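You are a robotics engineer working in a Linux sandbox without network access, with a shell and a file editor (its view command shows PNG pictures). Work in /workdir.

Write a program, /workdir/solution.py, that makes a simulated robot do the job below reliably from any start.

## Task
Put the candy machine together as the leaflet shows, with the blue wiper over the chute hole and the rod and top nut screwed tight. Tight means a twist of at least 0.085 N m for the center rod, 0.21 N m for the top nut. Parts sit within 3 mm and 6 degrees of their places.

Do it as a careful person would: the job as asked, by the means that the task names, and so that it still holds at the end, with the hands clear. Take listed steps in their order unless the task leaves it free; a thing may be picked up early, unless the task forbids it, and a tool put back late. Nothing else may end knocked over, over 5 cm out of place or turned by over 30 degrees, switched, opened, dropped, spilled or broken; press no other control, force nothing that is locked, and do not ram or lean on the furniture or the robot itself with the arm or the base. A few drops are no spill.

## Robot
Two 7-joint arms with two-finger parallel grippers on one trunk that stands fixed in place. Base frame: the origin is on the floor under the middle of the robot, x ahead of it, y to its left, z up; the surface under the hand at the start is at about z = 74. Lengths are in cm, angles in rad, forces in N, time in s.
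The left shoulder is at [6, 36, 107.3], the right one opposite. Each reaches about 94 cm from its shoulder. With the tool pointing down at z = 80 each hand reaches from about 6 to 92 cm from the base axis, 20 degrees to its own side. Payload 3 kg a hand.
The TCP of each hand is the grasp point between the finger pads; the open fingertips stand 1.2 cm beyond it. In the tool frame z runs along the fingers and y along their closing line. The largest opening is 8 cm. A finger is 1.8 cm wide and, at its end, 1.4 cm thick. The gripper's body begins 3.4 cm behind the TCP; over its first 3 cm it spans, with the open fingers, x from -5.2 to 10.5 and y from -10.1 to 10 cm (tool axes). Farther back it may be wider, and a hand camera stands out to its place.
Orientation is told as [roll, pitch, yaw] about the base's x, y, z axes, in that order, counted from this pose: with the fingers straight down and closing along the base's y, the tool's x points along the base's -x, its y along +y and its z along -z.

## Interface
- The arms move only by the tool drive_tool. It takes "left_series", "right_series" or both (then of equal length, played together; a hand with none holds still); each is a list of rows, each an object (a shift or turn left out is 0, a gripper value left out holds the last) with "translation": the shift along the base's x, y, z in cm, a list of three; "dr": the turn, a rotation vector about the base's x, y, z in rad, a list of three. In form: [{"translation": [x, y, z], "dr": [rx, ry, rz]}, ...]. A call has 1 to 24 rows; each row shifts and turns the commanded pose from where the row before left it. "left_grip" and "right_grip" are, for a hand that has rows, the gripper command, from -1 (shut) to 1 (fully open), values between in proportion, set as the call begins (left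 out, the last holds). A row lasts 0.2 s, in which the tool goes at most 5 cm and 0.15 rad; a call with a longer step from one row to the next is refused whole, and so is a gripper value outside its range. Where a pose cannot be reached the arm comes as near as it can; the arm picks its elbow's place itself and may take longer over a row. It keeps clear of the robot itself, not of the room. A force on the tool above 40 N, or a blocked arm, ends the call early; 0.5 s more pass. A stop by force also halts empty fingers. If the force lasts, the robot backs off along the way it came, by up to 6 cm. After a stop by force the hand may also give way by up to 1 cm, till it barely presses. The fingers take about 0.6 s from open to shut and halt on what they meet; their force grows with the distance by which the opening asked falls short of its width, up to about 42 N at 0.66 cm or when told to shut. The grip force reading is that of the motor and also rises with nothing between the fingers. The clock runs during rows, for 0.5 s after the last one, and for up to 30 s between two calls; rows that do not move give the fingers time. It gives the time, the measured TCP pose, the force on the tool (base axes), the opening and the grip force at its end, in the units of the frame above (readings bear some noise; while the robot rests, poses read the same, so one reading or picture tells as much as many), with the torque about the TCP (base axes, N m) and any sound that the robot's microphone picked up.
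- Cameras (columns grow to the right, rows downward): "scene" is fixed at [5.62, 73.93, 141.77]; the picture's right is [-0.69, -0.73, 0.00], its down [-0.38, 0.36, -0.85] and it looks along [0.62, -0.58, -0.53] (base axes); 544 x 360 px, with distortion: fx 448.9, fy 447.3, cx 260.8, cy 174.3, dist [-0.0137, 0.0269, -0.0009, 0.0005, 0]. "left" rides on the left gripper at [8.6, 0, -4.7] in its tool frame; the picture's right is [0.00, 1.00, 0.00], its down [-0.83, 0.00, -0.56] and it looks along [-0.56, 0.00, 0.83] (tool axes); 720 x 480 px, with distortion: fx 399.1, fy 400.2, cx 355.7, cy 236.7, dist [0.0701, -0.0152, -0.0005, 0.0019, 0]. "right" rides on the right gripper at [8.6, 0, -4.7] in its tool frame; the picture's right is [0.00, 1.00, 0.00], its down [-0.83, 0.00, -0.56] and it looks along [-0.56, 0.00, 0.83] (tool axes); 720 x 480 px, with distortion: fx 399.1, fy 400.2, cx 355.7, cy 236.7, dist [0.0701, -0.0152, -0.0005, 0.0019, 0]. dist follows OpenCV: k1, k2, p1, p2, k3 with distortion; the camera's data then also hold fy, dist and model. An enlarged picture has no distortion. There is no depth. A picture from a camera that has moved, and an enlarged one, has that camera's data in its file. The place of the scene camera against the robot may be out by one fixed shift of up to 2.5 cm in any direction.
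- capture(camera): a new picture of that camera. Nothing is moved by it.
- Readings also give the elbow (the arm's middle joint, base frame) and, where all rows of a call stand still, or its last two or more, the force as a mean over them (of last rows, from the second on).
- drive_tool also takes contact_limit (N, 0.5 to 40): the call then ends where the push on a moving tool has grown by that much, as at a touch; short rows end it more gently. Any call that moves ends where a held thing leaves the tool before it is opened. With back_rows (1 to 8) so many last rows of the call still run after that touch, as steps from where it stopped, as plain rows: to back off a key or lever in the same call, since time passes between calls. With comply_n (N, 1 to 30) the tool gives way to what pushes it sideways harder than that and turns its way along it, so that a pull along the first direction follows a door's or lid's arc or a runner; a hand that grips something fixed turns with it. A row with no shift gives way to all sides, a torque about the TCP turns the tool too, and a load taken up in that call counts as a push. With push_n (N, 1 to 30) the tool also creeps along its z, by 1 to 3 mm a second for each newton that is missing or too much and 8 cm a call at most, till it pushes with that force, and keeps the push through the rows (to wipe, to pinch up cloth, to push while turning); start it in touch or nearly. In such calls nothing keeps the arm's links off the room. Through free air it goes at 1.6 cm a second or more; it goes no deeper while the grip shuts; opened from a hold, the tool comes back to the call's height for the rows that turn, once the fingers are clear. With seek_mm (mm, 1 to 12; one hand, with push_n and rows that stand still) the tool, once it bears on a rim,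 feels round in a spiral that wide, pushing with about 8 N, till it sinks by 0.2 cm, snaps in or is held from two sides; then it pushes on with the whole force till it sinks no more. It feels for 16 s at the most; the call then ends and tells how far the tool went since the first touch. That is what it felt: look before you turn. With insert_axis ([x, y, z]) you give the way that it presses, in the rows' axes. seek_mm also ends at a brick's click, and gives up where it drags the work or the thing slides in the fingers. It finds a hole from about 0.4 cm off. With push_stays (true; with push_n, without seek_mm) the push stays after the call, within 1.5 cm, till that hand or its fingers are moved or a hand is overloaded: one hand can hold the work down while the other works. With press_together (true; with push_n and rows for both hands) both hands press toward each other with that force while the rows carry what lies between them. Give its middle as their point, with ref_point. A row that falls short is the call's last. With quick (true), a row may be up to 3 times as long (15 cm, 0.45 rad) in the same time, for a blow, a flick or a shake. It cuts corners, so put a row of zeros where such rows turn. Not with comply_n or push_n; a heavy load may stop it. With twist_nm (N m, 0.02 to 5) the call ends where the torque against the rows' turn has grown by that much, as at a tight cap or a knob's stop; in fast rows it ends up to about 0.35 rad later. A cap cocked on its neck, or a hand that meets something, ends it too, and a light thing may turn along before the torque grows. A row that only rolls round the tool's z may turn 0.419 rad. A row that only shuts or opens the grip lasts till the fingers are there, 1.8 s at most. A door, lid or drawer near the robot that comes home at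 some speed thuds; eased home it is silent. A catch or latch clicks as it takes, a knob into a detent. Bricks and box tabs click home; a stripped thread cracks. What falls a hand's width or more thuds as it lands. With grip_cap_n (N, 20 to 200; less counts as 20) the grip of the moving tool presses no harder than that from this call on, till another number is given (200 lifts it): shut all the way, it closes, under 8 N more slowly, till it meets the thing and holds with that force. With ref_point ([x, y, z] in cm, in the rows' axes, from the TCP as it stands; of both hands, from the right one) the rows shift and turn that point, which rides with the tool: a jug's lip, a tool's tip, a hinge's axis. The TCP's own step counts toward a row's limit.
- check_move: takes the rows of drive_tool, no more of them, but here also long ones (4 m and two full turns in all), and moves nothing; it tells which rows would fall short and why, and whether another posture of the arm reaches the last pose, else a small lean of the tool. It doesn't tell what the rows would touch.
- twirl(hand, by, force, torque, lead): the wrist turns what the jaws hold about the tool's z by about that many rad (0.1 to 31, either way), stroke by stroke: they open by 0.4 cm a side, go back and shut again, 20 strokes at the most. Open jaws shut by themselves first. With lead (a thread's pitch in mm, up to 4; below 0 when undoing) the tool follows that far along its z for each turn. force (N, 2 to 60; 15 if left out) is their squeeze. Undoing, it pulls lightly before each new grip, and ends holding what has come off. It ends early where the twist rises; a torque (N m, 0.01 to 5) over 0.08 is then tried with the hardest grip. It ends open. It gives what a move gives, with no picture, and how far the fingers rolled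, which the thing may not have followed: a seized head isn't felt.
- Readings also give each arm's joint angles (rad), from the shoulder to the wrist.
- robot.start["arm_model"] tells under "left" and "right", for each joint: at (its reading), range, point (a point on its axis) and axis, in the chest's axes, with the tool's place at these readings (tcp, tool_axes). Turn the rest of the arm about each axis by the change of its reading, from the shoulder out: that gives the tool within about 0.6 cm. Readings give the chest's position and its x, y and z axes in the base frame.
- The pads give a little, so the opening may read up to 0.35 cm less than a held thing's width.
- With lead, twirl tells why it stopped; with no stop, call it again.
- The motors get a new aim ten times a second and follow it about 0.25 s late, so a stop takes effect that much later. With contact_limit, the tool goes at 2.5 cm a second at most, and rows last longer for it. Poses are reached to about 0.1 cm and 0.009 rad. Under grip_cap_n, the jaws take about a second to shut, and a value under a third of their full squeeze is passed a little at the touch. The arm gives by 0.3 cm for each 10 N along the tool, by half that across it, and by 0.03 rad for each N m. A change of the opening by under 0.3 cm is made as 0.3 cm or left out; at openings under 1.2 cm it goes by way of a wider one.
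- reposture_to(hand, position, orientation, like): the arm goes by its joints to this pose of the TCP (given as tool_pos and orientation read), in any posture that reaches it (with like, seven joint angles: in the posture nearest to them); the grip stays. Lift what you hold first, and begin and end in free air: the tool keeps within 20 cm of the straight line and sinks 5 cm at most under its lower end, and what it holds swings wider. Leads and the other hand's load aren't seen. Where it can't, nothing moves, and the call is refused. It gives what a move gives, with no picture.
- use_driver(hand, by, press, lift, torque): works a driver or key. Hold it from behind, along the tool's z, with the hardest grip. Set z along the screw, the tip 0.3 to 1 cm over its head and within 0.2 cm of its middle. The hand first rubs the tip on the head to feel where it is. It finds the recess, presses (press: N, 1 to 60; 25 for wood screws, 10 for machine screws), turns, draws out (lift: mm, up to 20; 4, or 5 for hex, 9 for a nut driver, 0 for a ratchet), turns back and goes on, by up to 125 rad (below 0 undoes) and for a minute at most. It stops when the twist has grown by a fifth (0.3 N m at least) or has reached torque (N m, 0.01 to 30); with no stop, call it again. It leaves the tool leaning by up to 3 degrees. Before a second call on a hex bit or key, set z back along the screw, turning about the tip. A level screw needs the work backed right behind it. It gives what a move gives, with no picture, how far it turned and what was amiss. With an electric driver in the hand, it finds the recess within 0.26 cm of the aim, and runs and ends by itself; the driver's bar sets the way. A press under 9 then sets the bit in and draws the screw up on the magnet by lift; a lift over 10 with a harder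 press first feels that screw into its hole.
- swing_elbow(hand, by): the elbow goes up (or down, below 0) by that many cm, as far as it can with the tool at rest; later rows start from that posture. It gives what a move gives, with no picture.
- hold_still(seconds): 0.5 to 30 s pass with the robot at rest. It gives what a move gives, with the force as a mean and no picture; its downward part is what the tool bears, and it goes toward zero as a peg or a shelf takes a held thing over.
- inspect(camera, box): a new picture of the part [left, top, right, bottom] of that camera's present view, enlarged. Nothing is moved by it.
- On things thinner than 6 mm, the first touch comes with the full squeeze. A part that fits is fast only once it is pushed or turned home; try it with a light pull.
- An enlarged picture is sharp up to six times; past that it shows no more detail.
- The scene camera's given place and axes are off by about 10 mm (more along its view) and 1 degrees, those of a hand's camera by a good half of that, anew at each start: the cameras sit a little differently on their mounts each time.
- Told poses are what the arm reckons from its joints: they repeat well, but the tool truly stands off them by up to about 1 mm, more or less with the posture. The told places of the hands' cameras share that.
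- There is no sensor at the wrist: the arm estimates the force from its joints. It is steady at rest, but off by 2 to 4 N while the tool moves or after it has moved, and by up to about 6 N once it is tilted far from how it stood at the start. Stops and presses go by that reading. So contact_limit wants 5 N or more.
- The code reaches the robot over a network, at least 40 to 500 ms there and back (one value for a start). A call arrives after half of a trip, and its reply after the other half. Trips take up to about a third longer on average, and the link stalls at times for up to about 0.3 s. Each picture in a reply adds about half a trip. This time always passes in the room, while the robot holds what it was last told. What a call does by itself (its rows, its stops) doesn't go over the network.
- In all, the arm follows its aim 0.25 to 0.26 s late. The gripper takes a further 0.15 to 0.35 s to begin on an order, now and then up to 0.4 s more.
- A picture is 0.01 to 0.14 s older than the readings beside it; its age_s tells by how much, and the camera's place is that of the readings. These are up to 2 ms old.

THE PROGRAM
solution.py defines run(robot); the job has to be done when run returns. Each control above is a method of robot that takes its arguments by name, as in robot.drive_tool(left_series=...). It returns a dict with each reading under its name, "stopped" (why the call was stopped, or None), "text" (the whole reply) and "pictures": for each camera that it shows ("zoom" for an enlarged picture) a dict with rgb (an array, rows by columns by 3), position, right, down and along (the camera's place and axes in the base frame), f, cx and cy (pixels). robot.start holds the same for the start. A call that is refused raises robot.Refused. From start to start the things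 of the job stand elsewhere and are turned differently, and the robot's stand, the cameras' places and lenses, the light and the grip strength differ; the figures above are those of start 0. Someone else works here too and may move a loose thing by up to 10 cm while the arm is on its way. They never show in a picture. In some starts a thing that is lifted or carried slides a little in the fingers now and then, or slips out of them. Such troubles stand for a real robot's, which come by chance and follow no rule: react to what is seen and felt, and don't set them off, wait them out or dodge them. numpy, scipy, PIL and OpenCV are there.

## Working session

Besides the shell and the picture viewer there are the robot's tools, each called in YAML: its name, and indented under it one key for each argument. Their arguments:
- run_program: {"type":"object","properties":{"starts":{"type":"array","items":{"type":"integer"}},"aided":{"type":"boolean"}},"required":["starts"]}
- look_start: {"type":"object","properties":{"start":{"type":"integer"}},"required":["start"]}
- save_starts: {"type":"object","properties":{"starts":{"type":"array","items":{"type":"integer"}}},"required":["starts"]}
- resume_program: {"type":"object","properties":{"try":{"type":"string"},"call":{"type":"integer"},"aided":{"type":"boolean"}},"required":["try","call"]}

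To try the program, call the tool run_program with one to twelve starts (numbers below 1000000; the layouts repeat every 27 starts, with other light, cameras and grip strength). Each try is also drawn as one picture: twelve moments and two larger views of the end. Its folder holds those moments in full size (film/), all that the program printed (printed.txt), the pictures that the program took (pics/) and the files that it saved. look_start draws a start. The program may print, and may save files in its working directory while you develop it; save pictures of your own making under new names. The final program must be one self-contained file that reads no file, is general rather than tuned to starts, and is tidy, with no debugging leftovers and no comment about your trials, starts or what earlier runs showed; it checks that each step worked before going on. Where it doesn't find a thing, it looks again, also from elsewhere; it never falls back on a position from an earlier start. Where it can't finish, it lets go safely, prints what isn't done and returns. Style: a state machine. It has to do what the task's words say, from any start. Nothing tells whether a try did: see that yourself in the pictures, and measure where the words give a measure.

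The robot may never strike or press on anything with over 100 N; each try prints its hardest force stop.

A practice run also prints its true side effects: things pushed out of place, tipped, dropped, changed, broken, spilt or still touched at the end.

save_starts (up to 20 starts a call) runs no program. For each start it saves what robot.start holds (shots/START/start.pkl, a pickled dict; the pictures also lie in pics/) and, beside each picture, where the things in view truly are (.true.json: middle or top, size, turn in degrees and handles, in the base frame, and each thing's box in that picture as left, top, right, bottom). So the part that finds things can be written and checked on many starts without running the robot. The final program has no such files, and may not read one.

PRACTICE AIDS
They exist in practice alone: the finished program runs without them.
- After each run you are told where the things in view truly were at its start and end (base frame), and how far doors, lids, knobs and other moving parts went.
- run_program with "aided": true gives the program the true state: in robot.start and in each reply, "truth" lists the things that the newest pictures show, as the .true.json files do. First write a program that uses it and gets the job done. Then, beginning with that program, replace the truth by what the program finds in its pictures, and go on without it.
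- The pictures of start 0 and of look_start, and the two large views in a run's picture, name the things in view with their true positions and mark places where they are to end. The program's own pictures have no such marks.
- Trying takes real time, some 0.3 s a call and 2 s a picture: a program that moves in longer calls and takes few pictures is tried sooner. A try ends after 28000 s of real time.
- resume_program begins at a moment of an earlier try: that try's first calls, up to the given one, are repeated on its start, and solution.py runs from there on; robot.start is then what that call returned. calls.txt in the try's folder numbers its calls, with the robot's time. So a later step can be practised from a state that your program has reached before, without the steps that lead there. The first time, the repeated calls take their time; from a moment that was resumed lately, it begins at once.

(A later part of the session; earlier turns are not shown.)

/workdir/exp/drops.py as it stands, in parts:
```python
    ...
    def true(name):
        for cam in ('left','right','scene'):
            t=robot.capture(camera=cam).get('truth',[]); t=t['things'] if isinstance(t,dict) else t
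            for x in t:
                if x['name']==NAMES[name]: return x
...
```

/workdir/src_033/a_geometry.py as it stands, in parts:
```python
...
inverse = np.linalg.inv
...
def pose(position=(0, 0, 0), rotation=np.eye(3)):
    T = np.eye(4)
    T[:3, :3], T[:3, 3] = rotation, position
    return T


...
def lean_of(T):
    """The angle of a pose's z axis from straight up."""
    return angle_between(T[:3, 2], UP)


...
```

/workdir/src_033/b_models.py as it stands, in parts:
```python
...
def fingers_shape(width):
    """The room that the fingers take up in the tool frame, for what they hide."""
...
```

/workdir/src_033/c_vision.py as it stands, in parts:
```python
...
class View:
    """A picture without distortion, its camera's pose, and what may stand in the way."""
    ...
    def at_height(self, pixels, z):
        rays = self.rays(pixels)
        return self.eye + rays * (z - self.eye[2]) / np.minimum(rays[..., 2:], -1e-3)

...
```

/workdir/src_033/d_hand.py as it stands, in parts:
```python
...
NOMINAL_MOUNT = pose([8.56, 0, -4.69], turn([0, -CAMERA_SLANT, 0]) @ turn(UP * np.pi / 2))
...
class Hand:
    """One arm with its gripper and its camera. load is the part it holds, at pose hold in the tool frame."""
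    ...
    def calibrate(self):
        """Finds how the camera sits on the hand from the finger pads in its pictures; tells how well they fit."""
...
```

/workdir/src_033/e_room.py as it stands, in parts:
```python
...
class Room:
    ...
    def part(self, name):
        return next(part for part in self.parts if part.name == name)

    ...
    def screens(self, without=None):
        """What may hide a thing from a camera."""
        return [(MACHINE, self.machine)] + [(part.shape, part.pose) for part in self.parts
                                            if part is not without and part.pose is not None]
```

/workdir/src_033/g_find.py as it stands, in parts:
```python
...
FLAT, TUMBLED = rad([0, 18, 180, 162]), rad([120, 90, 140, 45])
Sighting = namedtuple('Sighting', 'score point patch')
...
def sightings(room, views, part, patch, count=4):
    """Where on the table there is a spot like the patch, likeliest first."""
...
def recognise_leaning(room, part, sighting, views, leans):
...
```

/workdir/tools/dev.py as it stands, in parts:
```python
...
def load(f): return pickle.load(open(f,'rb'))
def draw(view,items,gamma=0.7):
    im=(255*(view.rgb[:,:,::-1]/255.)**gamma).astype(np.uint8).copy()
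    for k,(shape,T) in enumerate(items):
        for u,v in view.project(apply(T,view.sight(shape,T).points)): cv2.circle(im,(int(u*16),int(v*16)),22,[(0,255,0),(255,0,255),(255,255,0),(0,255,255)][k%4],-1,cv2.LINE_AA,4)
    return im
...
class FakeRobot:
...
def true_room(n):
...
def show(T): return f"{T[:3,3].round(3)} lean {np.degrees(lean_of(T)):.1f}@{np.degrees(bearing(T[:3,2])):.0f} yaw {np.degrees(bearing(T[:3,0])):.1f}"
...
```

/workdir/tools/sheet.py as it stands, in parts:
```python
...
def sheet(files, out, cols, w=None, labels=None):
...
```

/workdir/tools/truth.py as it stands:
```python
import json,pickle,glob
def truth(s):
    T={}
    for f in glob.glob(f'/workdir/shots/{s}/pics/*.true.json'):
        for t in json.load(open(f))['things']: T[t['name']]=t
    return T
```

View /workdir/runs/033_start300/film.png

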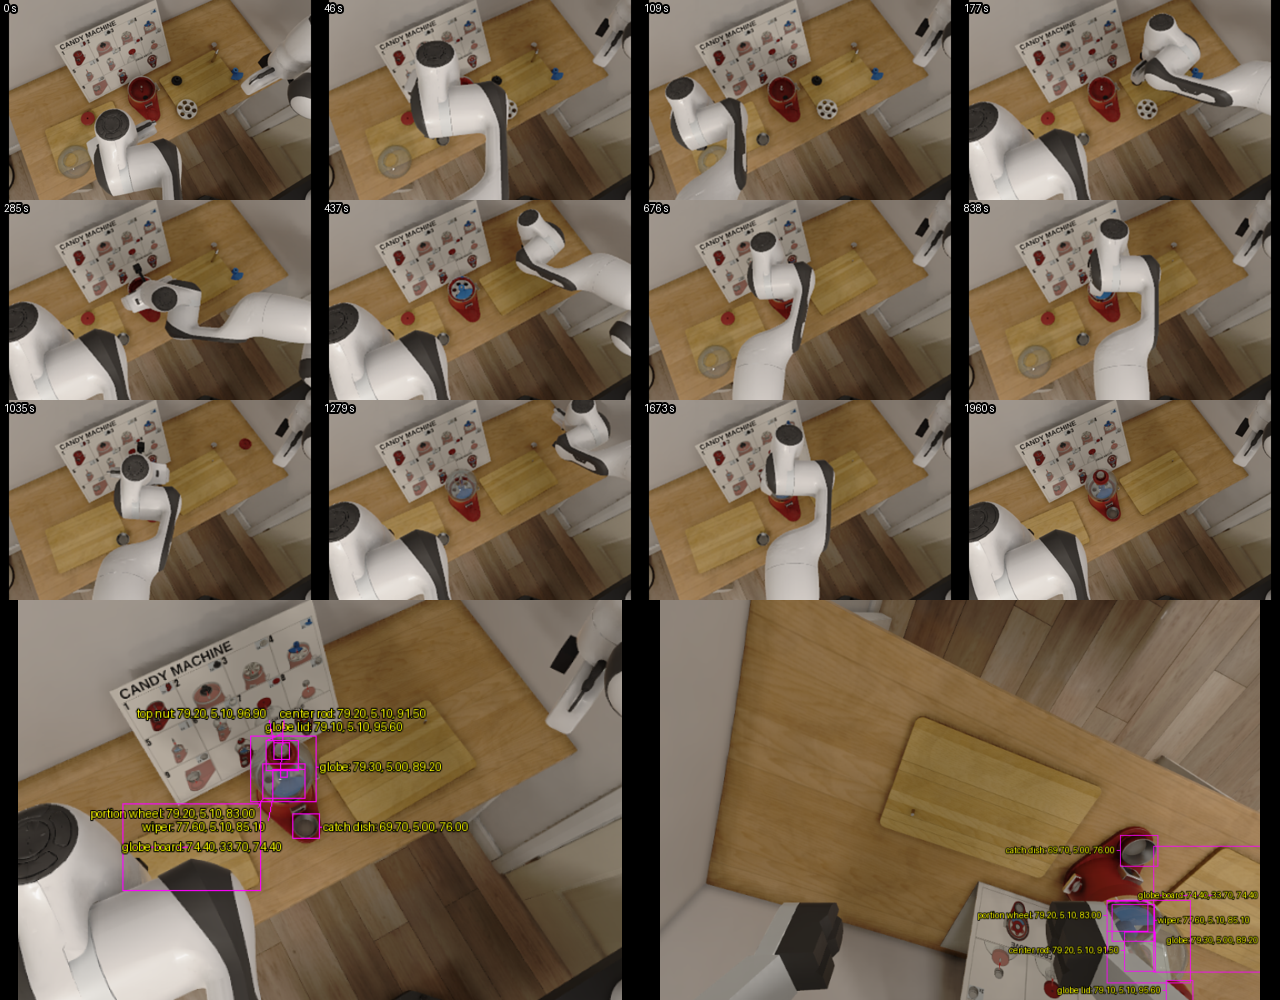

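```bash
cd /workdir; ls runs/033_start300/pics | grep png | tr '\n' ' '; grep -n -E "capture|inspect" runs/033_start300/calls.txt | awk '{print $1,$2}' | cut -d: -f2 | tr '\n' ';' ; echo; cat runs/033_start300/pics/$(ls runs/033_start300/pics | grep json | tail -1); cat tools/sheet.py; cat tools/dev.py | head -80
```

```text
000_left.png 000_right.png 000_scene.png 006_left.png 009_left.png 013_zoom.png 016_zoom.png 020_zoom.png 021_zoom.png 027_right.png 031_right.png 034_zoom.png 038_zoom.png 041_zoom.png 042_zoom.png 047_left.png 052_left.png 054_zoom.png 059_zoom.png 066_right.png 071_right.png 078_left.png 083_left.png 088_zoom.png 093_zoom.png 098_zoom.png 103_zoom.png 1077_zoom.png 1079_zoom.png 1081_zoom.png 1089_zoom.png 108_zoom.png 1098_zoom.png 1103_zoom.png 1105_zoom.png 1107_zoom.png 1117_zoom.png 1119_zoom.png 1122_zoom.png 113_zoom.png 120_zoom.png 127_zoom.png 134_zoom.png 139_zoom.png 144_zoom.png 149_zoom.png 154_zoom.png 158_zoom.png 163_zoom.png 168_zoom.png 174_zoom.png 184_zoom.png 191_zoom.png 193_zoom.png 195_zoom.png 208_zoom.png 210_zoom.png 212_zoom.png 220_zoom.png 230_zoom.png 236_zoom.png 238_zoom.png 240_zoom.png 252_zoom.png 254_zoom.png 257_zoom.png 264_zoom.png 274_zoom.png 279_zoom.png 281_zoom.png 284_zoom.png 296_zoom.png 298_zoom.png 300_zoom.png 305_zoom.png 315_zoom.png 320_zoom.png 322_zoom.png 324_zoom.png 334_zoom.png 336_zoom.png 338_zoom.png 348_zoom.png 510_zoom.png 512_zoom.png 514_zoom.png 521_zoom.png 530_zoom.png 537_zoom.png 549_zoom.png 567_left.png 569_zoom.png 575_zoom.png 579_right.png 583_right.png 587_zoom.png 591_zoom.png 598_zoom.png 608_zoom.png 616_zoom.png 618_zoom.png 620_zoom.png 624_zoom.png 626_zoom.png 628_zoom.png 639_zoom.png 641_zoom.png 643_zoom.png 651_zoom.png 660_zoom.png 666_zoom.png 668_zoom.png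 670_zoom.png 679_zoom.png 687_zoom.png 689_zoom.png 691_zoom.png 701_zoom.png 717_left.png 719_zoom.png 725_zoom.png 729_right.png 733_right.png 737_zoom.png 741_zoom.png 748_zoom.png 764_left.png 766_zoom.png 772_zoom.png 776_right.png 781_right.png 786_zoom.png 792_zoom.png 801_zoom.png 810_zoom.png 826_zoom.png 828_zoom.png 830_zoom.png 839_zoom.png 845_zoom.png 847_zoom.png 849_zoom.png 854_zoom.png 863_zoom.png 868_zoom.png 870_zoom.png 872_zoom.png 882_zoom.png 884_zoom.png 887_zoom.png 896_zoom.png 5 5.7;8 9.4;11 12.5;14 15.7;17 19.0;18 19.5;23 25.1;26 28.5;29 31.5;32 34.7;35 37.9;36 38.3;40 41.8;44 46.1;46 48.0;50 54.2;56 62.1;60 66.5;66 73.7;70 78.1;74 84.8;78 90.1;82 96.6;86 102.2;90 112.1;94 117.8;100 128.1;106 136.3;112 146.6;116 152.3;120 161.5;124 167.2;128 180.9;132 186.6;136 195.4;140 200.7;145 217.4;154 231.4;160 245.9;162 249.0;164 250.8;175 275.3;177 277.1;179 281.4;186 296.7;195 311.3;200 319.6;202 322.6;204 324.3;215 347.5;217 349.3;219 354.0;226 366.7;235 381.4;240 389.7;242 392.4;244 394.1;255 417.1;257 418.9;259 423.9;264 431.8;273 446.1;278 455.6;280 458.1;282 459.9;291 476.1;293 477.9;295 482.2;304 498.8;457 823.4;459 825.2;461 829.0;467 846.9;476 861.0;483 874.6;494 894.0;511 933.4;513 935.3;519 944.5;523 950.9;527 955.8;531 960.0;535 965.2;542 979.7;551 994.7;559 1009.1;561 1012.2;563 1014.0;567 1025.2;569 1028.3;571 1030.0;581 1049.2;583 1051.0;585 1055.1;593 1072.5;602 1086.6;607 1096.0;609 1099.0;611 1100.7;620 1117.6;628 1145.0;630 1148.4;632 1150.1;641 1166.6;656 1216.2;658 1218.1;664 1228.1;668 1235.0;672 1240.0;676 1244.5;680 1249.9;687 1261.0;702 1287.8;704 1289.8;710 1299.2;714 1306.6;719 1317.0;724 1328.0;730 1334.8;738 1352.2;747 1366.8;763 1387.4;765 1390.3;767 1392.1;776 1411.7;781 1436.5;783 1438.3;785 1443.9;790 1453.8;799 1468.6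;804 1477.0;806 1479.8;808 1481.6;818 1500.5;820 1502.2;822 1507.9;831 1524.3;1008 1871.9;1010 1873.6;1012 1878.5;1020 1898.2;1029 1913.5;1034 1920.8;1036 1923.8;1038 1925.5;1048 1946.4;1050 1948.2;1052 1953.2;
{"position": [70.56, -0.13, 107.6], "right": [-0.5105, 0.8599, -0.001], "down": [0.6365, 0.3787, 0.6719], "along": [0.5782, 0.3423, -0.7407], "f": 1361.9, "cx": 345.9, "cy": 229.7, "age_s": 0.05}import sys, cv2, numpy as np
def sheet(files, out, cols, w=None, labels=None):
    ims=[cv2.imread(f) if isinstance(f,str) else f for f in files]
    if w is None: w=ims[0].shape[1]
    h=int(ims[0].shape[0]*w/ims[0].shape[1])
    res=[]
    for i,im in enumerate(ims):
        s=min(w/im.shape[1],h/im.shape[0])
        r=cv2.resize(im,(int(im.shape[1]*s),int(im.shape[0]*s)),interpolation=cv2.INTER_AREA if s<1 else cv2.INTER_CUBIC)
        c=np.zeros((h,w,3),np.uint8); c[:r.shape[0],:r.shape[1]]=r
        if labels: cv2.putText(c,str(labels[i]),(4,16),0,0.55,(0,255,255),2)
        res.append(c)
    while len(res)%cols: res.append(np.zeros((h,w,3),np.uint8))
    cv2.imwrite(out,np.vstack([np.hstack(res[i:i+cols]) for i in range(0,len(res),cols)]))
if __name__=='__main__':
    out=sys.argv[1]; cols=int(sys.argv[2]); w=int(sys.argv[3]); fs=sys.argv[4:]
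    sheet(fs,out,cols,w,[f.split('/')[-1][:-4] for f in fs])
import glob, pickle, sys, time
sys.path.insert(0,'/workdir/tools')
for _f in sorted(glob.glob('/workdir/src/*.py')): exec(compile(open(_f).read(),_f,'exec'))
from sheet import sheet
np.set_printoptions(precision=3,suppress=True,linewidth=200)
def load(f): return pickle.load(open(f,'rb'))
def draw(view,items,gamma=0.7):
    im=(255*(view.rgb[:,:,::-1]/255.)**gamma).astype(np.uint8).copy()
    for k,(shape,T) in enumerate(items):
        for u,v in view.project(apply(T,view.sight(shape,T).points)): cv2.circle(im,(int(u*16),int(v*16)),22,[(0,255,0),(255,0,255),(255,255,0),(0,255,255)][k%4],-1,cv2.LINE_AA,4)
    return im
def shapefit(make,p0,groups,reaches=(0.3,0.15,0.08,0.05,0.04),fixed=(),slack=(0.1,0.002),poseprior=(1,1,1,1,1,1),verbose=True):
    """groups: list of [T, [views], (extra args)]; each view gets its own small slack"""
    names=[k for k in p0 if k not in fixed]; p=dict(p0)
    Ts=[g[0].copy() for g in groups]; V=[(gi,v) for gi,g in enumerate(groups) for v in g[1]]
    D=[np.zeros(6) for _ in V]
    from scipy.spatial import cKDTree
    for reach in reaches:
        mk=lambda q,v:(make(q,v.width) if hasattr(v,'width') and make.__code__.co_argcount>1 else make(q))
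        M=[]; cache={}
        for vi,(gi,v) in enumerate(V):
            key=getattr(v,'width',0) if make.__code__.co_argcount>1 else 0
            if key not in cache: cache[key]=(mk(p,v),[mk({**p,k:p[k]+1e-4},v) for k in names])
            sh,ds=cache[key]
            T=nudged(Ts[gi],D[vi],sh.middle); s=v.sight(sh,T)
            if not len(s.points): continue
            eye=apply(inverse(T),v.eye); allp=sh.edges(eye)[0]; idx=cKDTree(allp).query(s.points)[1]
            dP=[]
            for d in ds:
                q=d.edges(eye)[0]
                dP.append((q[idx]-allp[idx])/1e-4 if len(q)==len(allp) else (q[cKDTree(q).query(s.points)[1]]-s.points)/1e-4*0)
            W=apply(T,s.points); px,n=picture_normals(v,W,s.tangents@T[:3,:3].T)
            span=max(3,reach*v.scale(apply(T,sh.middle))); off,st=v.edges_near(px,n,span)
            sl=np.stack([((v.project(W+1e-3*d)-px)*n).sum(1) for d in np.eye(3)],1)/1e-3
            Jp=np.c_[sl,np.cross(W-apply(T,sh.middle),sl)]
            J=np.zeros((len(W),len(names)+6*len(Ts)+6*len(V)))
            for i in range(len(names)): J[:,i]=(dP[i]@T[:3,:3].T*sl).sum(1)
            o=len(names); J[:,o+6*gi:o+6*gi+6]=Jp; o+=6*len(Ts); J[:,o+6*vi:o+6*vi+6]=Jp
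            M.append((J,off,st,span))
        x=np.zeros(M[0][0].shape[1])
        pr=np.r_[np.full(len(names),1/0.3),np.tile(1/np.array(poseprior,float),len(Ts)),np.tile(np.r_[[1/slack[0]]*3,[1/slack[1]]*3]*3,len(V))]
        x0=np.r_[np.zeros(len(x)-6*len(V)),-np.concatenate(D)]
        for w in (0.7,0.5,0.35,0.25,0.18,0.18):
            A=[np.diag(pr)];b=[pr*x0]
            for J,off,st,span in M:
                g=off-(J@x)[:,None]; ww=st/(1+(g/(w*span))**2)**2; k=np.arange(len(g)),ww.argmax(1); ww=np.sqrt(ww[k])/(w*span)
                A.append(J*ww[:,None]); b.append(off[k]*ww)
            A=np.concatenate(A); x=np.linalg.lstsq(A,np.concatenate(b),rcond=None)[0]
        for i,k in enumerate(names): p[k]+=x[i]
        o=len(names)
        for gi in range(len(Ts)): Ts[gi]=nudged(Ts[gi],x[o+6*gi:o+6*gi+6],sh.middle)
        o+=6*len(Ts)
        for vi in range(len(V)): D[vi]=D[vi]+x[o+6*vi:o+6*vi+6]
    sd=np.sqrt(np.diag(np.linalg.inv(A.T@A)))
    if verbose: print(' '.join(f'{k}={p[k]:.3f}({sd[i]:.3f})' for i,k in enumerate(names)))
    return p,Ts,[(v,mk(p,v),nudged(Ts[gi],D[vi],sh.middle)) for vi,(gi,v) in enumerate(V)],np.array(D)
MOUNT0=NOMINAL_MOUNT
from truth import truth
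NAMES=dict(gear='drive gear',wheel='portion wheel',wiper='wiper',rod='center rod',globe='globe',lid='globe lid',nut='top nut',dish='catch dish')
class FakeRobot:
    def __init__(s,n): s.start=load(f'/workdir/shots/{n}/start.pkl')
def true_room(n):
    T=truth(n); room=Room()
    b=T.get('candy machine base',dict(centre=[70.8,5.2,80.5],yaw=-90)); yaw=rad(b['yaw']-90)
    room.machine=pose(np.r_[b['centre'][:2],74]-3.2*heading(yaw))@spin(yaw)
    room.frame=room.machine
    L=T.get('candy machine leaflet'); y=apply(inverse(room.machine),L['centre'])[1] if L else 0; room.bounds=(-31,22,-55,65)
    room.put_leaflet(room.machine@pose([-10.9,y,0]),21.3 if L else 24)
    for p in room.parts:
        t=T[NAMES[p.name]]; p.pose=pose(np.array(t['centre'])-p.shape.middle)@spin(rad(t['yaw']))
        if p.name=='wiper': p.pose=p.pose@spin(-np.pi/2)@pose([-1.55,0,0])
    return room
def sview(f):
    d=load(f); v=View(d,d['camera'],[(fingers_shape(d['width']),d['tool']),(MACHINE,d['machine'])]); v.d=d
    v.filled=cv2.morphologyEx((v.rgb.sum(-1)>0).astype(np.float32),cv2.MORPH_CLOSE,np.ones((5,5),np.uint8)); return v
def vload(run,n):
    d=load(f'{run}/v{n:03d}.pkl'); d['rgb']=cv2.imdecode(d['png'],1); room=Room(); sh={p.name:p.shape for p in room.parts}; sh['machine']=MACHINE
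    v=View(d,d['camera'],[(fingers_shape(d['width']),d['tool'])]+[(sh[k],T) for k,T in d['screens']]); v.d=d
    if d['wide']: v.filled=cv2.morphologyEx((v.rgb.sum(-1)>0).astype(np.float32),cv2.MORPH_CLOSE,np.ones((5,5),np.uint8))
    return v
```

```bash
cd /workdir/runs/033_start300/pics; python /workdir/tools/sheet.py /tmp/a.png 4 400 624_zoom.png 628_zoom.png 641_zoom.png 643_zoom.png 666_zoom.png 670_zoom.png 679_zoom.png 701_zoom.png 826_zoom.png 830_zoom.png 839_zoom.png 845_zoom.png 847_zoom.png 849_zoom.png 887_zoom.png 1081_zoom.png
```

```text
(no output)
```

View /tmp/a.png

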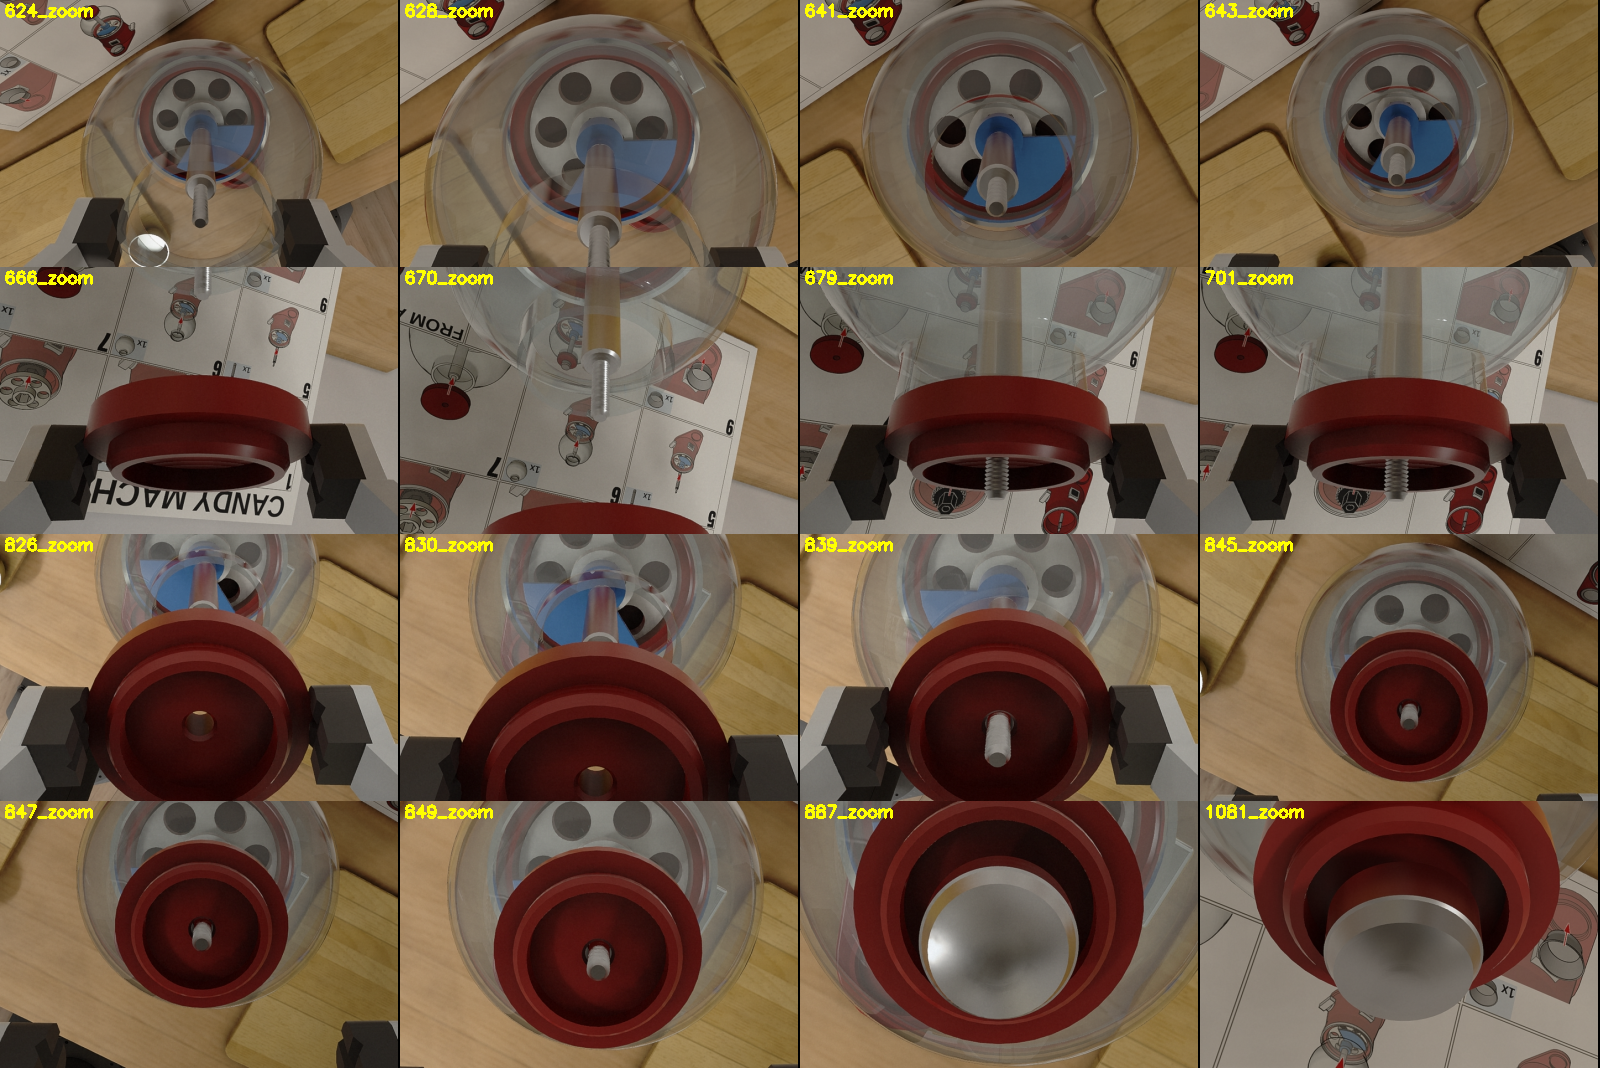

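```bash
cd /workdir/runs/033_start300/pics; python /workdir/tools/sheet.py /tmp/a.png 4 400 098_zoom.png 103_zoom.png 651_zoom.png 660_zoom.png 737_zoom.png 741_zoom.png 786_zoom.png 792_zoom.png; cd /workdir; cat tools/truth.py; ls shots | tr '\n' ' '; python - <<'E'
import json,glob
d=json.load(open(sorted(glob.glob('/workdir/shots/3/pics/*scene*.true.json'))[0]))
print(d if not isinstance(d,dict) else d.keys())
for t in (d['things'] if isinstance(d,dict) else d): print(t)
E
```

```text
import json,pickle,glob
def truth(s):
    T={}
    for f in glob.glob(f'/workdir/shots/{s}/pics/*.true.json'):
        for t in json.load(open(f))['things']: T[t['name']]=t
    return T
0 1 10 11 12 13 14 15 16 17 18 19 2 20 21 22 23 24 25 26 3 4 5 5000 5001 5002 5003 5004 5005 5006 5007 5008 5009 5010 5011 5012 5013 5014 5015 5016 5017 5018 5020 5021 5022 5023 5024 5025 5026 5027 5028 5029 5030 5031 5032 5033 5034 5035 5036 5037 5038 5039 5040 5041 5042 5043 5044 5045 5046 5047 5048 5049 5050 5051 5052 5053 5054 5055 5056 5057 5058 5059 6 7 8 82 9 dict_keys(['time_s', 'things'])
{'name': 'drive gear', 'centre': [78.4, -11.9, 76.3], 'size': [4.9, 4.9, 2.8], 'yaw': 47.0, 'tilt': 0, 'foot_top_z': [74.9, 77.7], 'box': [308, 118, 331, 140]}
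{'name': 'portion wheel', 'centre': [64.6, -9.0, 76.1], 'size': [8.8, 8.7, 2.4], 'yaw': 79.0, 'tilt': 0, 'foot_top_z': [74.9, 77.3], 'box': [312, 168, 353, 209]}
{'name': 'wiper', 'centre': [68.5, -37.8, 75.5], 'size': [7.6, 5.7, 1.7], 'yaw': -90.0, 'tilt': 11, 'foot_top_z': [74.0, 77.1], 'box': [429, 114, 457, 140]}
{'name': 'globe', 'centre': [65.9, 41.2, 80.5], 'size': [13.2, 13.2, 11.2], 'yaw': -18.0, 'tilt': 0, 'foot_top_z': [74.9, 86.1], 'box': [68, 234, 136, 300]}
{'name': 'globe lid', 'centre': [80.6, 30.4, 75.7], 'size': [5.8, 5.8, 1.6], 'yaw': -38.0, 'tilt': 0, 'foot_top_z': [74.9, 76.5], 'box': [123, 173, 151, 199]}
{'name': 'catch dish', 'centre': [65.6, 21.1, 75.9], 'size': [5.4, 5.4, 2.0], 'yaw': 172.0, 'tilt': 0, 'foot_top_z': [74.9, 76.9], 'box': [187, 221, 212, 246]}
{'name': 'center rod', 'centre': [79.2, -31.6, 80.3], 'size': [1.4, 1.4, 10.9], 'yaw': 3.0, 'tilt': 0, 'foot_top_z': [74.9, 85.8], 'box': [393, 74, 411, 100]}
{'name': 'top nut', 'centre': [86.1, -36.8, 75.1], 'size': [2.8, 2.7, 2.3], 'yaw': -162.0, 'tilt': 0, 'foot_top_z': [74.0, 76.3], 'box': [397, 58, 410, 71]}
{'name': 'wheel board', 'centre': [73.7, -20.8, 75.1], 'size': [31.0, 20.0, 2.3], 'yaw': -87.0, 'tilt': 0, 'foot_top_z': [74.0, 76.3], 'box': [284, 74, 444, 199]}
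{'name': 'candy machine base', 'centre': [75.8, 5.2, 80.5], 'size': [12.7, 19.2, 13.1], 'yaw': -90.0, 'tilt': 0, 'foot_top_z': [74.0, 87.1], 'box': [218, 113, 278, 207]}
{'name': 'candy machine handle', 'centre': [79.0, -1.6, 78.1], 'moves': 'turns', 'axis': [0.0, -1.0, 0.0], 'pivot': [79.0, -0.8, 78.1], 'now': -720.0, 'shut_open': [-720.0, 720.0], 'box': [272, 129, 284, 147]}
{'name': 'globe board', 'centre': [74.4, 33.7, 74.4], 'size': [31.0, 20.0, 0.9], 'yaw': -93.0, 'tilt': 0, 'foot_top_z': [74.0, 74.9], 'box': [53, 157, 211, 286]}
```

View /tmp/a.png

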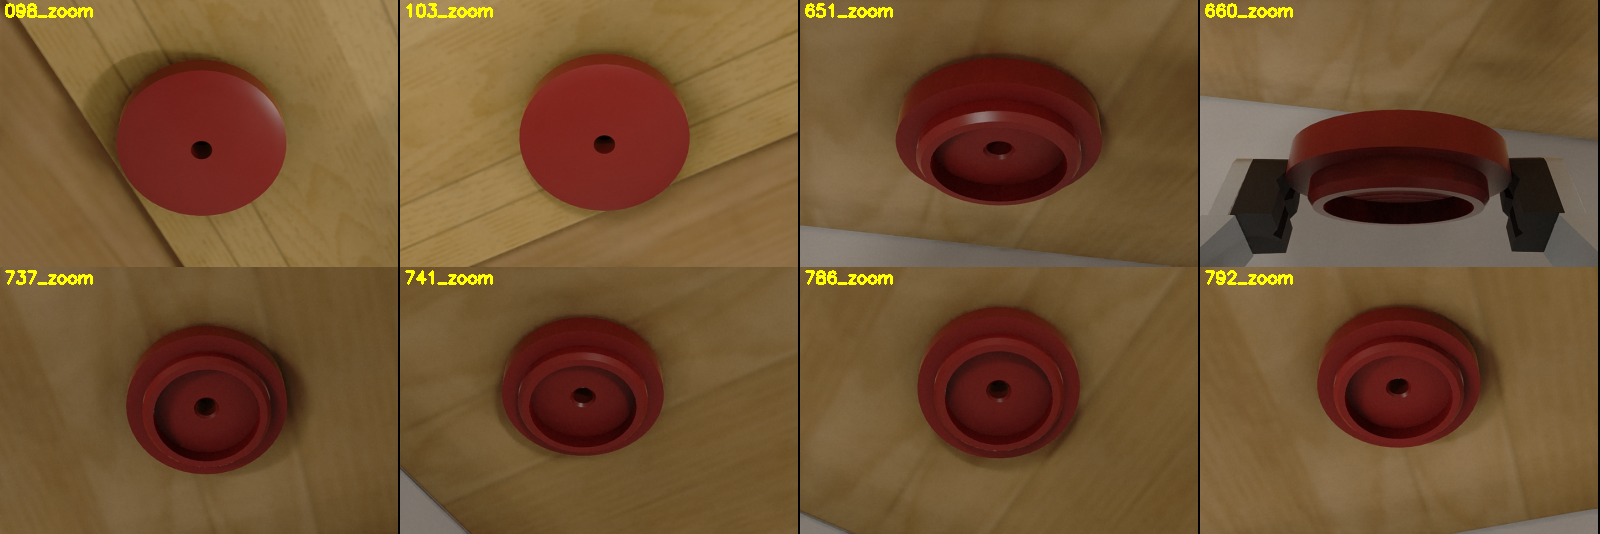

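```bash
cd /workdir/runs/033_start300/pics; python /workdir/tools/sheet.py /tmp/a.png 4 400 521_zoom.png 530_zoom.png 537_zoom.png 549_zoom.png 579_right.png 583_right.png 587_zoom.png 591_zoom.png; sed -n 461,512p ../calls.txt | awk '{printf "%s:%s:%s ",$1,$2,$4}'
```

```text
461:829.0:inspect 462:838.1:drive_tool 463:838.5:check_move 464:844.3:drive_tool 465:845.3:drive_tool 466:846.6:hold_still 467:846.9:inspect 468:849.8:drive_tool 469:851.1:drive_tool 470:852.6:drive_tool 471:854.0:drive_tool 472:856.0:drive_tool 473:857.8:drive_tool 474:859.4:drive_tool 475:860.7:hold_still 476:861.0:inspect 477:864.0:drive_tool 478:864.3:check_move 479:867.7:drive_tool 480:868.0:check_move 481:873.0:drive_tool 482:874.3:hold_still 483:874.6:inspect 484:875.8:check_move 485:880.2:drive_tool 486:883.0:drive_tool 487:884.4:drive_tool 488:886.0:drive_tool 489:887.4:drive_tool 490:889.2:drive_tool 491:890.4:drive_tool 492:892.4:drive_tool 493:893.7:hold_still 494:894.0:inspect 495:897.3:check_move 496:902.3:drive_tool 497:902.6:check_move 498:908.2:drive_tool 499:909.8:drive_tool 500:911.3:swing_elbow 501:912.3:drive_tool 502:914.5:drive_tool 503:919.8:drive_tool 504:921.2:drive_tool 505:923.4:drive_tool 506:923.7:check_move 507:929.1:drive_tool 508:929.5:check_move 509:931.8:drive_tool 510:933.1:hold_still 511:933.4:capture 512:935.0:hold_still 
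```

View /tmp/a.png

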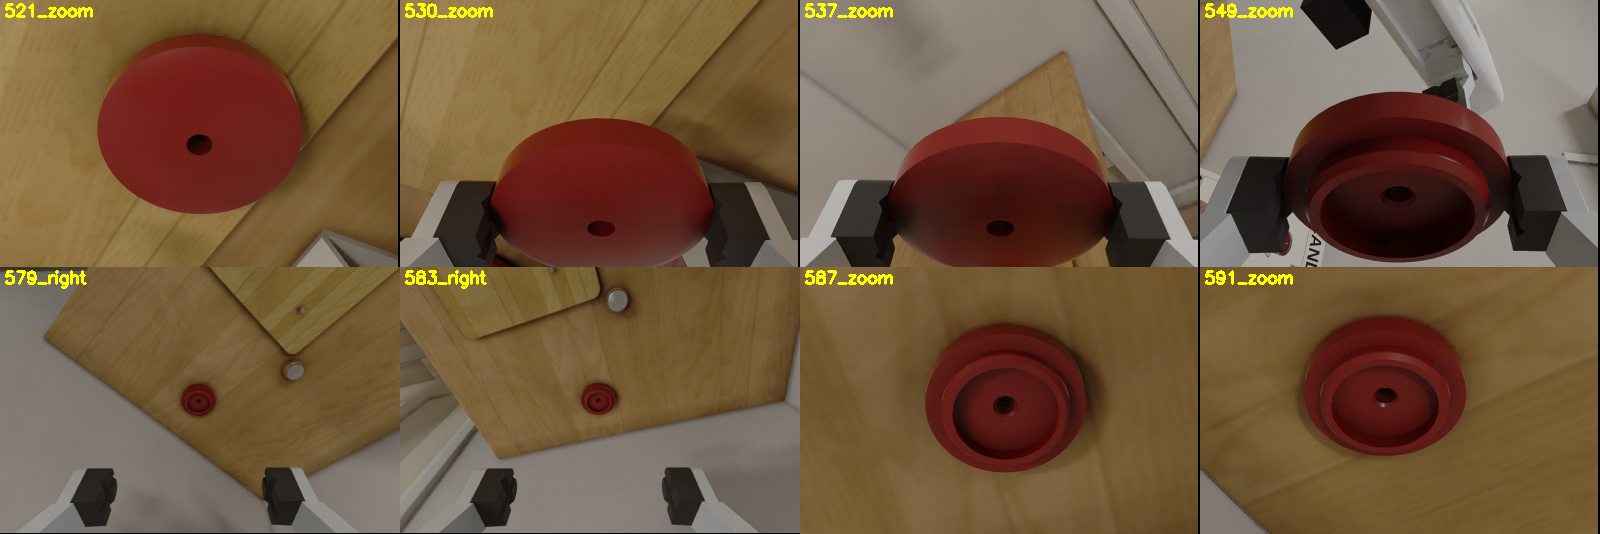

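```bash
cd /workdir; sed -n 80,140p tools/dev.py; cat >> tools/dev.py <<'E'
import json,os
def ppic(run,n):
    f=glob.glob(f'/workdir/runs/{run}/pics/{n:03d}_*.json')[0]; d=json.load(open(f)); d['rgb']=cv2.imread(f[:-4]+'png')[:,:,::-1].copy()
    R=Rotation.from_matrix(np.c_[d['right'],d['down'],d['along']]).as_matrix(); d['tool']=pose(d['position'],R)@inverse(NOMINAL_MOUNT); return d
def pnums(run): return sorted(int(os.path.basename(f).split('_')[0]) for f in glob.glob(f'/workdir/runs/{run}/pics/*.json'))[3:]
def pmounts(run):
    f=f'/workdir/runs/{run}/mounts.pkl'
    if not os.path.exists(f):
        N=iter(pnums(run)); M={}
        for side in ('left','right'):
            h=Hand(FakeRobot(0),side)
            h.finger_views=lambda w,boxes:[(w,View(ppic(run,next(N)),NOMINAL_MOUNT)) for b in boxes]
            print('cal',side,h.calibrate(),h.mount[:3,3]); M[side]=h.mount
        pickle.dump(M,open(f,'wb'))
    return load(f)
def pview(run,n,side,width=8.0,screens=()):
    d=ppic(run,n); v=View(d,d['tool']@pmounts(run)[side],[(fingers_shape(width),d['tool']),*screens]); v.d=d; v.n=n; return v
E
cat > /tmp/t.py <<'E'
from dev import *
run='033_start300'
V=[pview(run,n,'left') for n in (98,103)]
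room=true_room(3); lid=room.part('lid')
S=Sighting(1,np.array([80.6,30.4,76.0]),lid.patch); ims=[]
for lean in FLAT:
    f=recognise_leaning(room,lid,S,V,[lean]); print(np.degrees(lean),round(f.support,2),show(f.pose)); ims+=[draw(v,[(lid.shape,f.pose)]) for v in V]
sheet(ims,'/tmp/a.png',4,450)
E
tools/py /tmp/t.py
```

```text
    return v
def show(T): return f"{T[:3,3].round(3)} lean {np.degrees(lean_of(T)):.1f}@{np.degrees(bearing(T[:3,2])):.0f} yaw {np.degrees(bearing(T[:3,0])):.1f}"
def state_crew(f,n):
    """offline Worker from a saved state; n = layout for the start's data"""
    S=load(f); c=Worker(FakeRobot(n)); room=c.room
    for k,h in enumerate(c.hands): h.mount=S['mounts'][k]; h.shoulder=S['shoulder'][k]; h.pose=h.measured=c.home(h)
    room.machine=S['machine']; room.frame=S.get('frame',S['machine']); room.bounds=S['bounds']
    room.leaflet=[block(T,*np.c_[-half,half].ravel()) for T,half in S['leaflet']]
    for p in room.parts: p.pose,p.placed,p.seat=S['parts'][p.name]
    for h,(name,hold) in zip(c.hands,S.get('loads',[(None,None)]*2)): h.load=name and room.part(name); h.hold=hold
    return c
def job_at(f):
    """offline Job from a state file of the new common.py"""
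    import os, types
    src=open('/workdir/exp/common.py').read(); g=globals()
    if '_rich' not in g:
        for name in ('_vload','_rich','_objs'):
            import re
            m=re.search(r'^def %s\(.*?(?=^\S)'%name,src,re.S|re.M); exec(m.group(0),g)
    d=os.path.dirname(f); S=load(f); R=types.SimpleNamespace(start=load(d+'/start.state'),Refused=KeyError); job=Job(R)
    def find(n): return load(next(x for x in [d+f'/v{n:03d}.pkl']+sorted(glob.glob(f'/workdir/runs/*_{d.split("_")[-1]}/v{n:03d}.pkl'))[::-1] if os.path.exists(x)))
    views={n:find(n) for n in S['views']}
    for o,dd in zip(_objs(job),S['objs']): vars(o).update({k:_rich(v,job,views) for k,v in dd.items()})
    return job
cal left 0.8409149394500283 [ 7.834 -0.136 -4.35 ]
cal right 0.8838021988388891 [ 8.936  0.388 -5.447]
0.0 0.96 [80.647 30.328 74.823] lean 2.4@106 yaw -13.3
18.0 0.96 [80.606 30.375 74.841] lean 0.9@57 yaw 12.3
180.0 0.65 [80.624 30.394 76.808] lean 179.9@-62 yaw -7.3
162.0 0.65 [80.629 30.392 76.822] lean 178.9@-169 yaw 89.9
```

View /tmp/a.png

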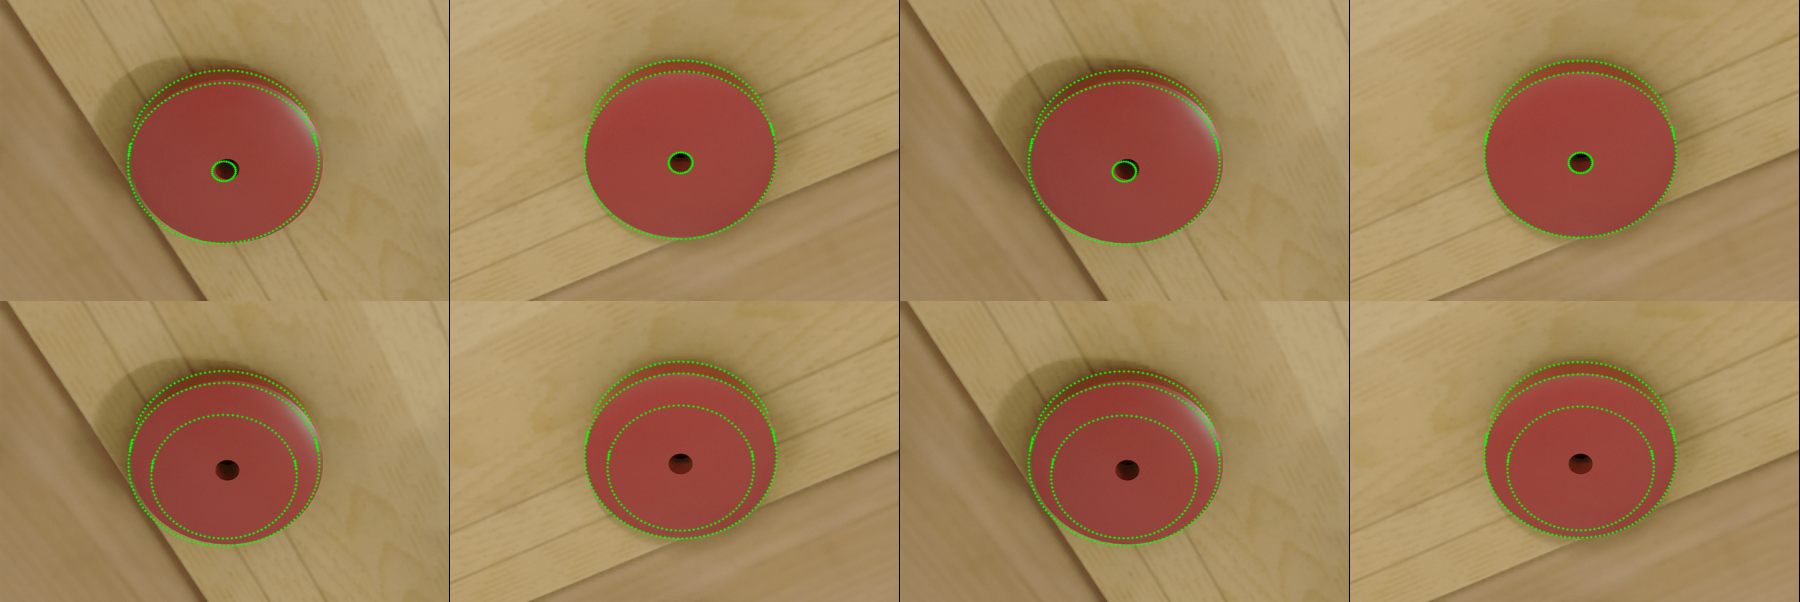

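```bash
cd /workdir; cat > /tmp/t.py <<'E'
from dev import *
run='033_start300'
room=true_room(3); lid=room.part('lid')
for p in room.parts:
    if p.name!='globe': p.pose=None
V=[pview(run,n,'left',screens=room.screens(lid)) for n in (98,103)]
for v in V: print(v.at_height((v.size-1)/2,75.7), v.eye)
W=[pview(run,n,s,screens=room.screens()[:1]) for n,s in ((66,'right'),(71,'right'),(78,'left'),(83,'left'))]
SS=sightings(room,W,lid,lid.patch); print([(s.score,s.point) for s in SS])
rng=np.random.default_rng(1)
for k in range(8):
    S=SS[0]._replace(point=SS[0].point+rng.normal(size=3)*[.15,.15,0]*(k>0)); room.machine[2,3]=74+(k>0)*rng.normal()*0.15
    print(S.point,room.table,[(round((f:=recognise_leaning(room,lid,S,V,[lean])).support,2),round(np.degrees(lean_of(f.pose)))) for lean in FLAT])
E
tools/py /tmp/t.py
```

```text
[80.461 30.131 75.7  ] [73.585 17.995 99.573]
[80.525 30.233 75.7  ] [68.415 37.22  99.568]
[(0.8661102652549744, array([80.5 , 30.45, 76.  ])), (0.2108851671218872, array([85.5 ,  2.45, 76.  ]))]
[80.5  30.45 76.  ] 74.0 [(np.float64(0.96), 1), (np.float64(0.96), 3), (np.float64(0.64), 180), (np.float64(0.65), 179)]
[80.636 30.517 76.   ] 74.08716771562945 [(np.float64(0.96), 1), (np.float64(0.96), 0), (np.float64(0.65), 180), (np.float64(0.64), 178)]
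[80.555 30.494 76.   ] 74.08200694799187 [(np.float64(0.74), 5), (np.float64(0.88), 5), (np.float64(0.65), 180), (np.float64(0.64), 179)]
[80.39  30.426 76.   ] 74.08982693189519 [(np.float64(0.96), 1), (np.float64(0.96), 0), (np.float64(0.64), 180), (np.float64(0.64), 180)]
[80.506 30.406 76.   ] 73.96142116390718 [(np.float64(0.55), 9), (np.float64(0.96), 0), (np.float64(0.64), 179), (np.float64(0.65), 179)]
[80.501 30.409 76.   ] 74.15100864729587 [(np.float64(0.96), 2), (np.float64(0.96), 3), (np.float64(0.65), 180), (np.float64(0.64), 179)]
[80.093 30.167 76.   ] 73.93667143826355 [(np.float64(0.96), 0), (np.float64(0.96), 1), (np.float64(0.65), 179), (np.float64(0.64), 180)]
[80.532 30.483 76.   ] 73.83319688559615 [(np.float64(0.96), 1), (np.float64(0.96), 0), (np.float64(0.64), 179), (np.float64(0.65), 180)]
```

```bash
cd /workdir; ls runs/033_start301/film; ls runs/033_start301/pics | grep png | tr '\n' ' ' | cut -c300-; sed -n '175,470p' runs/033_start301/calls.txt | grep -v -E "check_move|hold_still" | awk '{printf "%s:%d:%s ",$1,$2,substr($4,1,2)}'
```

```text
00_0s.png
01_22s.png
02_57s.png
03_82s.png
04_103s.png
05_130s.png
06_186s.png
07_235s.png
08_302s.png
09_375s.png
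10_519s.png
11_594s.png
t.png 086_zoom.png 091_zoom.png 096_zoom.png 101_zoom.png 106_zoom.png 111_zoom.png 118_zoom.png 123_zoom.png 128_zoom.png 132_zoom.png 140_zoom.png 145_zoom.png 150_zoom.png 154_zoom.png 159_zoom.png 163_zoom.png 170_zoom.png 180_zoom.png 186_zoom.png 188_zoom.png 190_zoom.png 203_zoom.png 205_zoom.png 207_zoom.png 218_left.png 220_zoom.png 225_zoom.png 229_zoom.png 233_zoom.png 257_left.png 259_zoom.png 264_zoom.png 276_right.png 287_right.png 293_zoom.png 310_left.png 312_zoom.png 317_zoom.png 329_right.png 340_right.png 346_zoom.png 358_left.png 360_zoom.png 364_zoom.png 377_right.png 388_right.png 394_zoom.png 411_left.png 413_zoom.png 417_zoom.png 429_right.png 442_right.png 448_zoom.png 465_zoom.png 473_zoom.png 483_zoom.png 
176:229:in 177:232:dr 178:235:dr 180:238:dr 181:239:sw 182:240:dr 184:242:dr 186:243:ca 188:245:in 190:250:dr 192:252:in 194:254:dr 196:256:in 198:259:dr 200:260:in 201:270:dr 203:272:dr 205:273:dr 206:274:sw 207:276:dr 208:277:sw 209:278:dr 210:280:sw 211:282:dr 213:283:sw 214:284:dr 215:286:sw 216:288:dr 217:289:sw 218:291:dr 220:293:dr 222:294:ca 224:296:in 226:301:dr 228:302:in 230:307:dr 232:308:dr 233:309:sw 234:310:dr 235:312:sw 236:313:dr 237:314:sw 238:315:dr 240:317:ca 242:319:dr 243:321:sw 244:322:dr 245:324:sw 246:325:dr 247:327:sw 248:327:dr 250:329:ca 252:331:dr 253:332:sw 254:333:dr 256:334:in 258:336:dr 259:337:sw 260:338:dr 261:339:sw 262:340:dr 263:342:sw 264:343:dr 265:345:sw 267:346:sw 268:349:dr 270:350:dr 272:352:ca 274:353:in 276:359:dr 278:360:in 280:365:dr 282:366:dr 283:367:sw 284:368:dr 285:370:sw 286:371:dr 287:372:sw 288:373:dr 290:374:ca 292:376:dr 293:377:sw 294:380:dr 295:381:sw 296:383:dr 297:384:sw 298:385:dr 300:386:ca 302:389:dr 303:390:sw 304:391:dr 306:392:in 308:394:dr 309:395:sw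 310:397:dr 311:399:sw 313:402:dr 315:404:dr 317:405:ca 319:407:in 321:413:dr 323:414:in 325:419:dr 327:421:dr 328:422:sw 329:423:dr 330:424:sw 331:426:dr 332:427:sw 333:428:dr 335:430:ca 337:433:dr 338:434:sw 339:435:dr 340:437:sw 341:439:dr 342:440:sw 343:441:dr 345:442:ca 347:445:dr 348:446:sw 349:447:dr 351:448:in 353:449:dr 354:450:sw 355:452:dr 356:453:sw 357:456:dr 358:457:sw 360:458:sw 361:460:dr 362:462:sw 363:465:dr 365:466:dr 367:468:ca 369:469:in 371:475:dr 373:476:in 375:481:dr 377:482:dr 378:483:sw 379:484:dr 380:485:sw 381:487:dr 382:488:sw 383:489:dr 385:490:ca 387:492:dr 388:493:sw 389:494:dr 390:495:sw 391:498:dr 392:500:sw 393:501:dr 394:502:sw 395:503:dr 397:504:ca 399:507:dr 400:508:sw 401:509:dr 403:510:in 405:512:dr 406:513:sw 407:514:dr 408:515:sw 409:517:dr 410:518:sw 411:520:dr 412:521:sw 413:522:dr 414:523:sw 415:524:dr 416:525:sw 417:526:dr 419:528:in 420:534:dr 423:537:dr 424:539:sw 425:540:dr 427:541:in 428:544:dr 429:545:dr 430:546:dr 431:548:dr 432:549:dr 433:551:dr 434:552:dr 436:554:in 438:556:sw 439:557:dr 440:559:dr 441:560:dr 443:562:sw 444:562:dr 445:564:dr 446:566:dr 448:570:sw 449:571:dr 450:572:sw 451:573:dr 452:574:sw 453:575:dr 454:576:sw 455:578:dr 456:579:sw 457:580:dr 458:581:dr 459:582:dr 461:588:sw 462:590:dr 464:591:sw 465:593:dr 
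```

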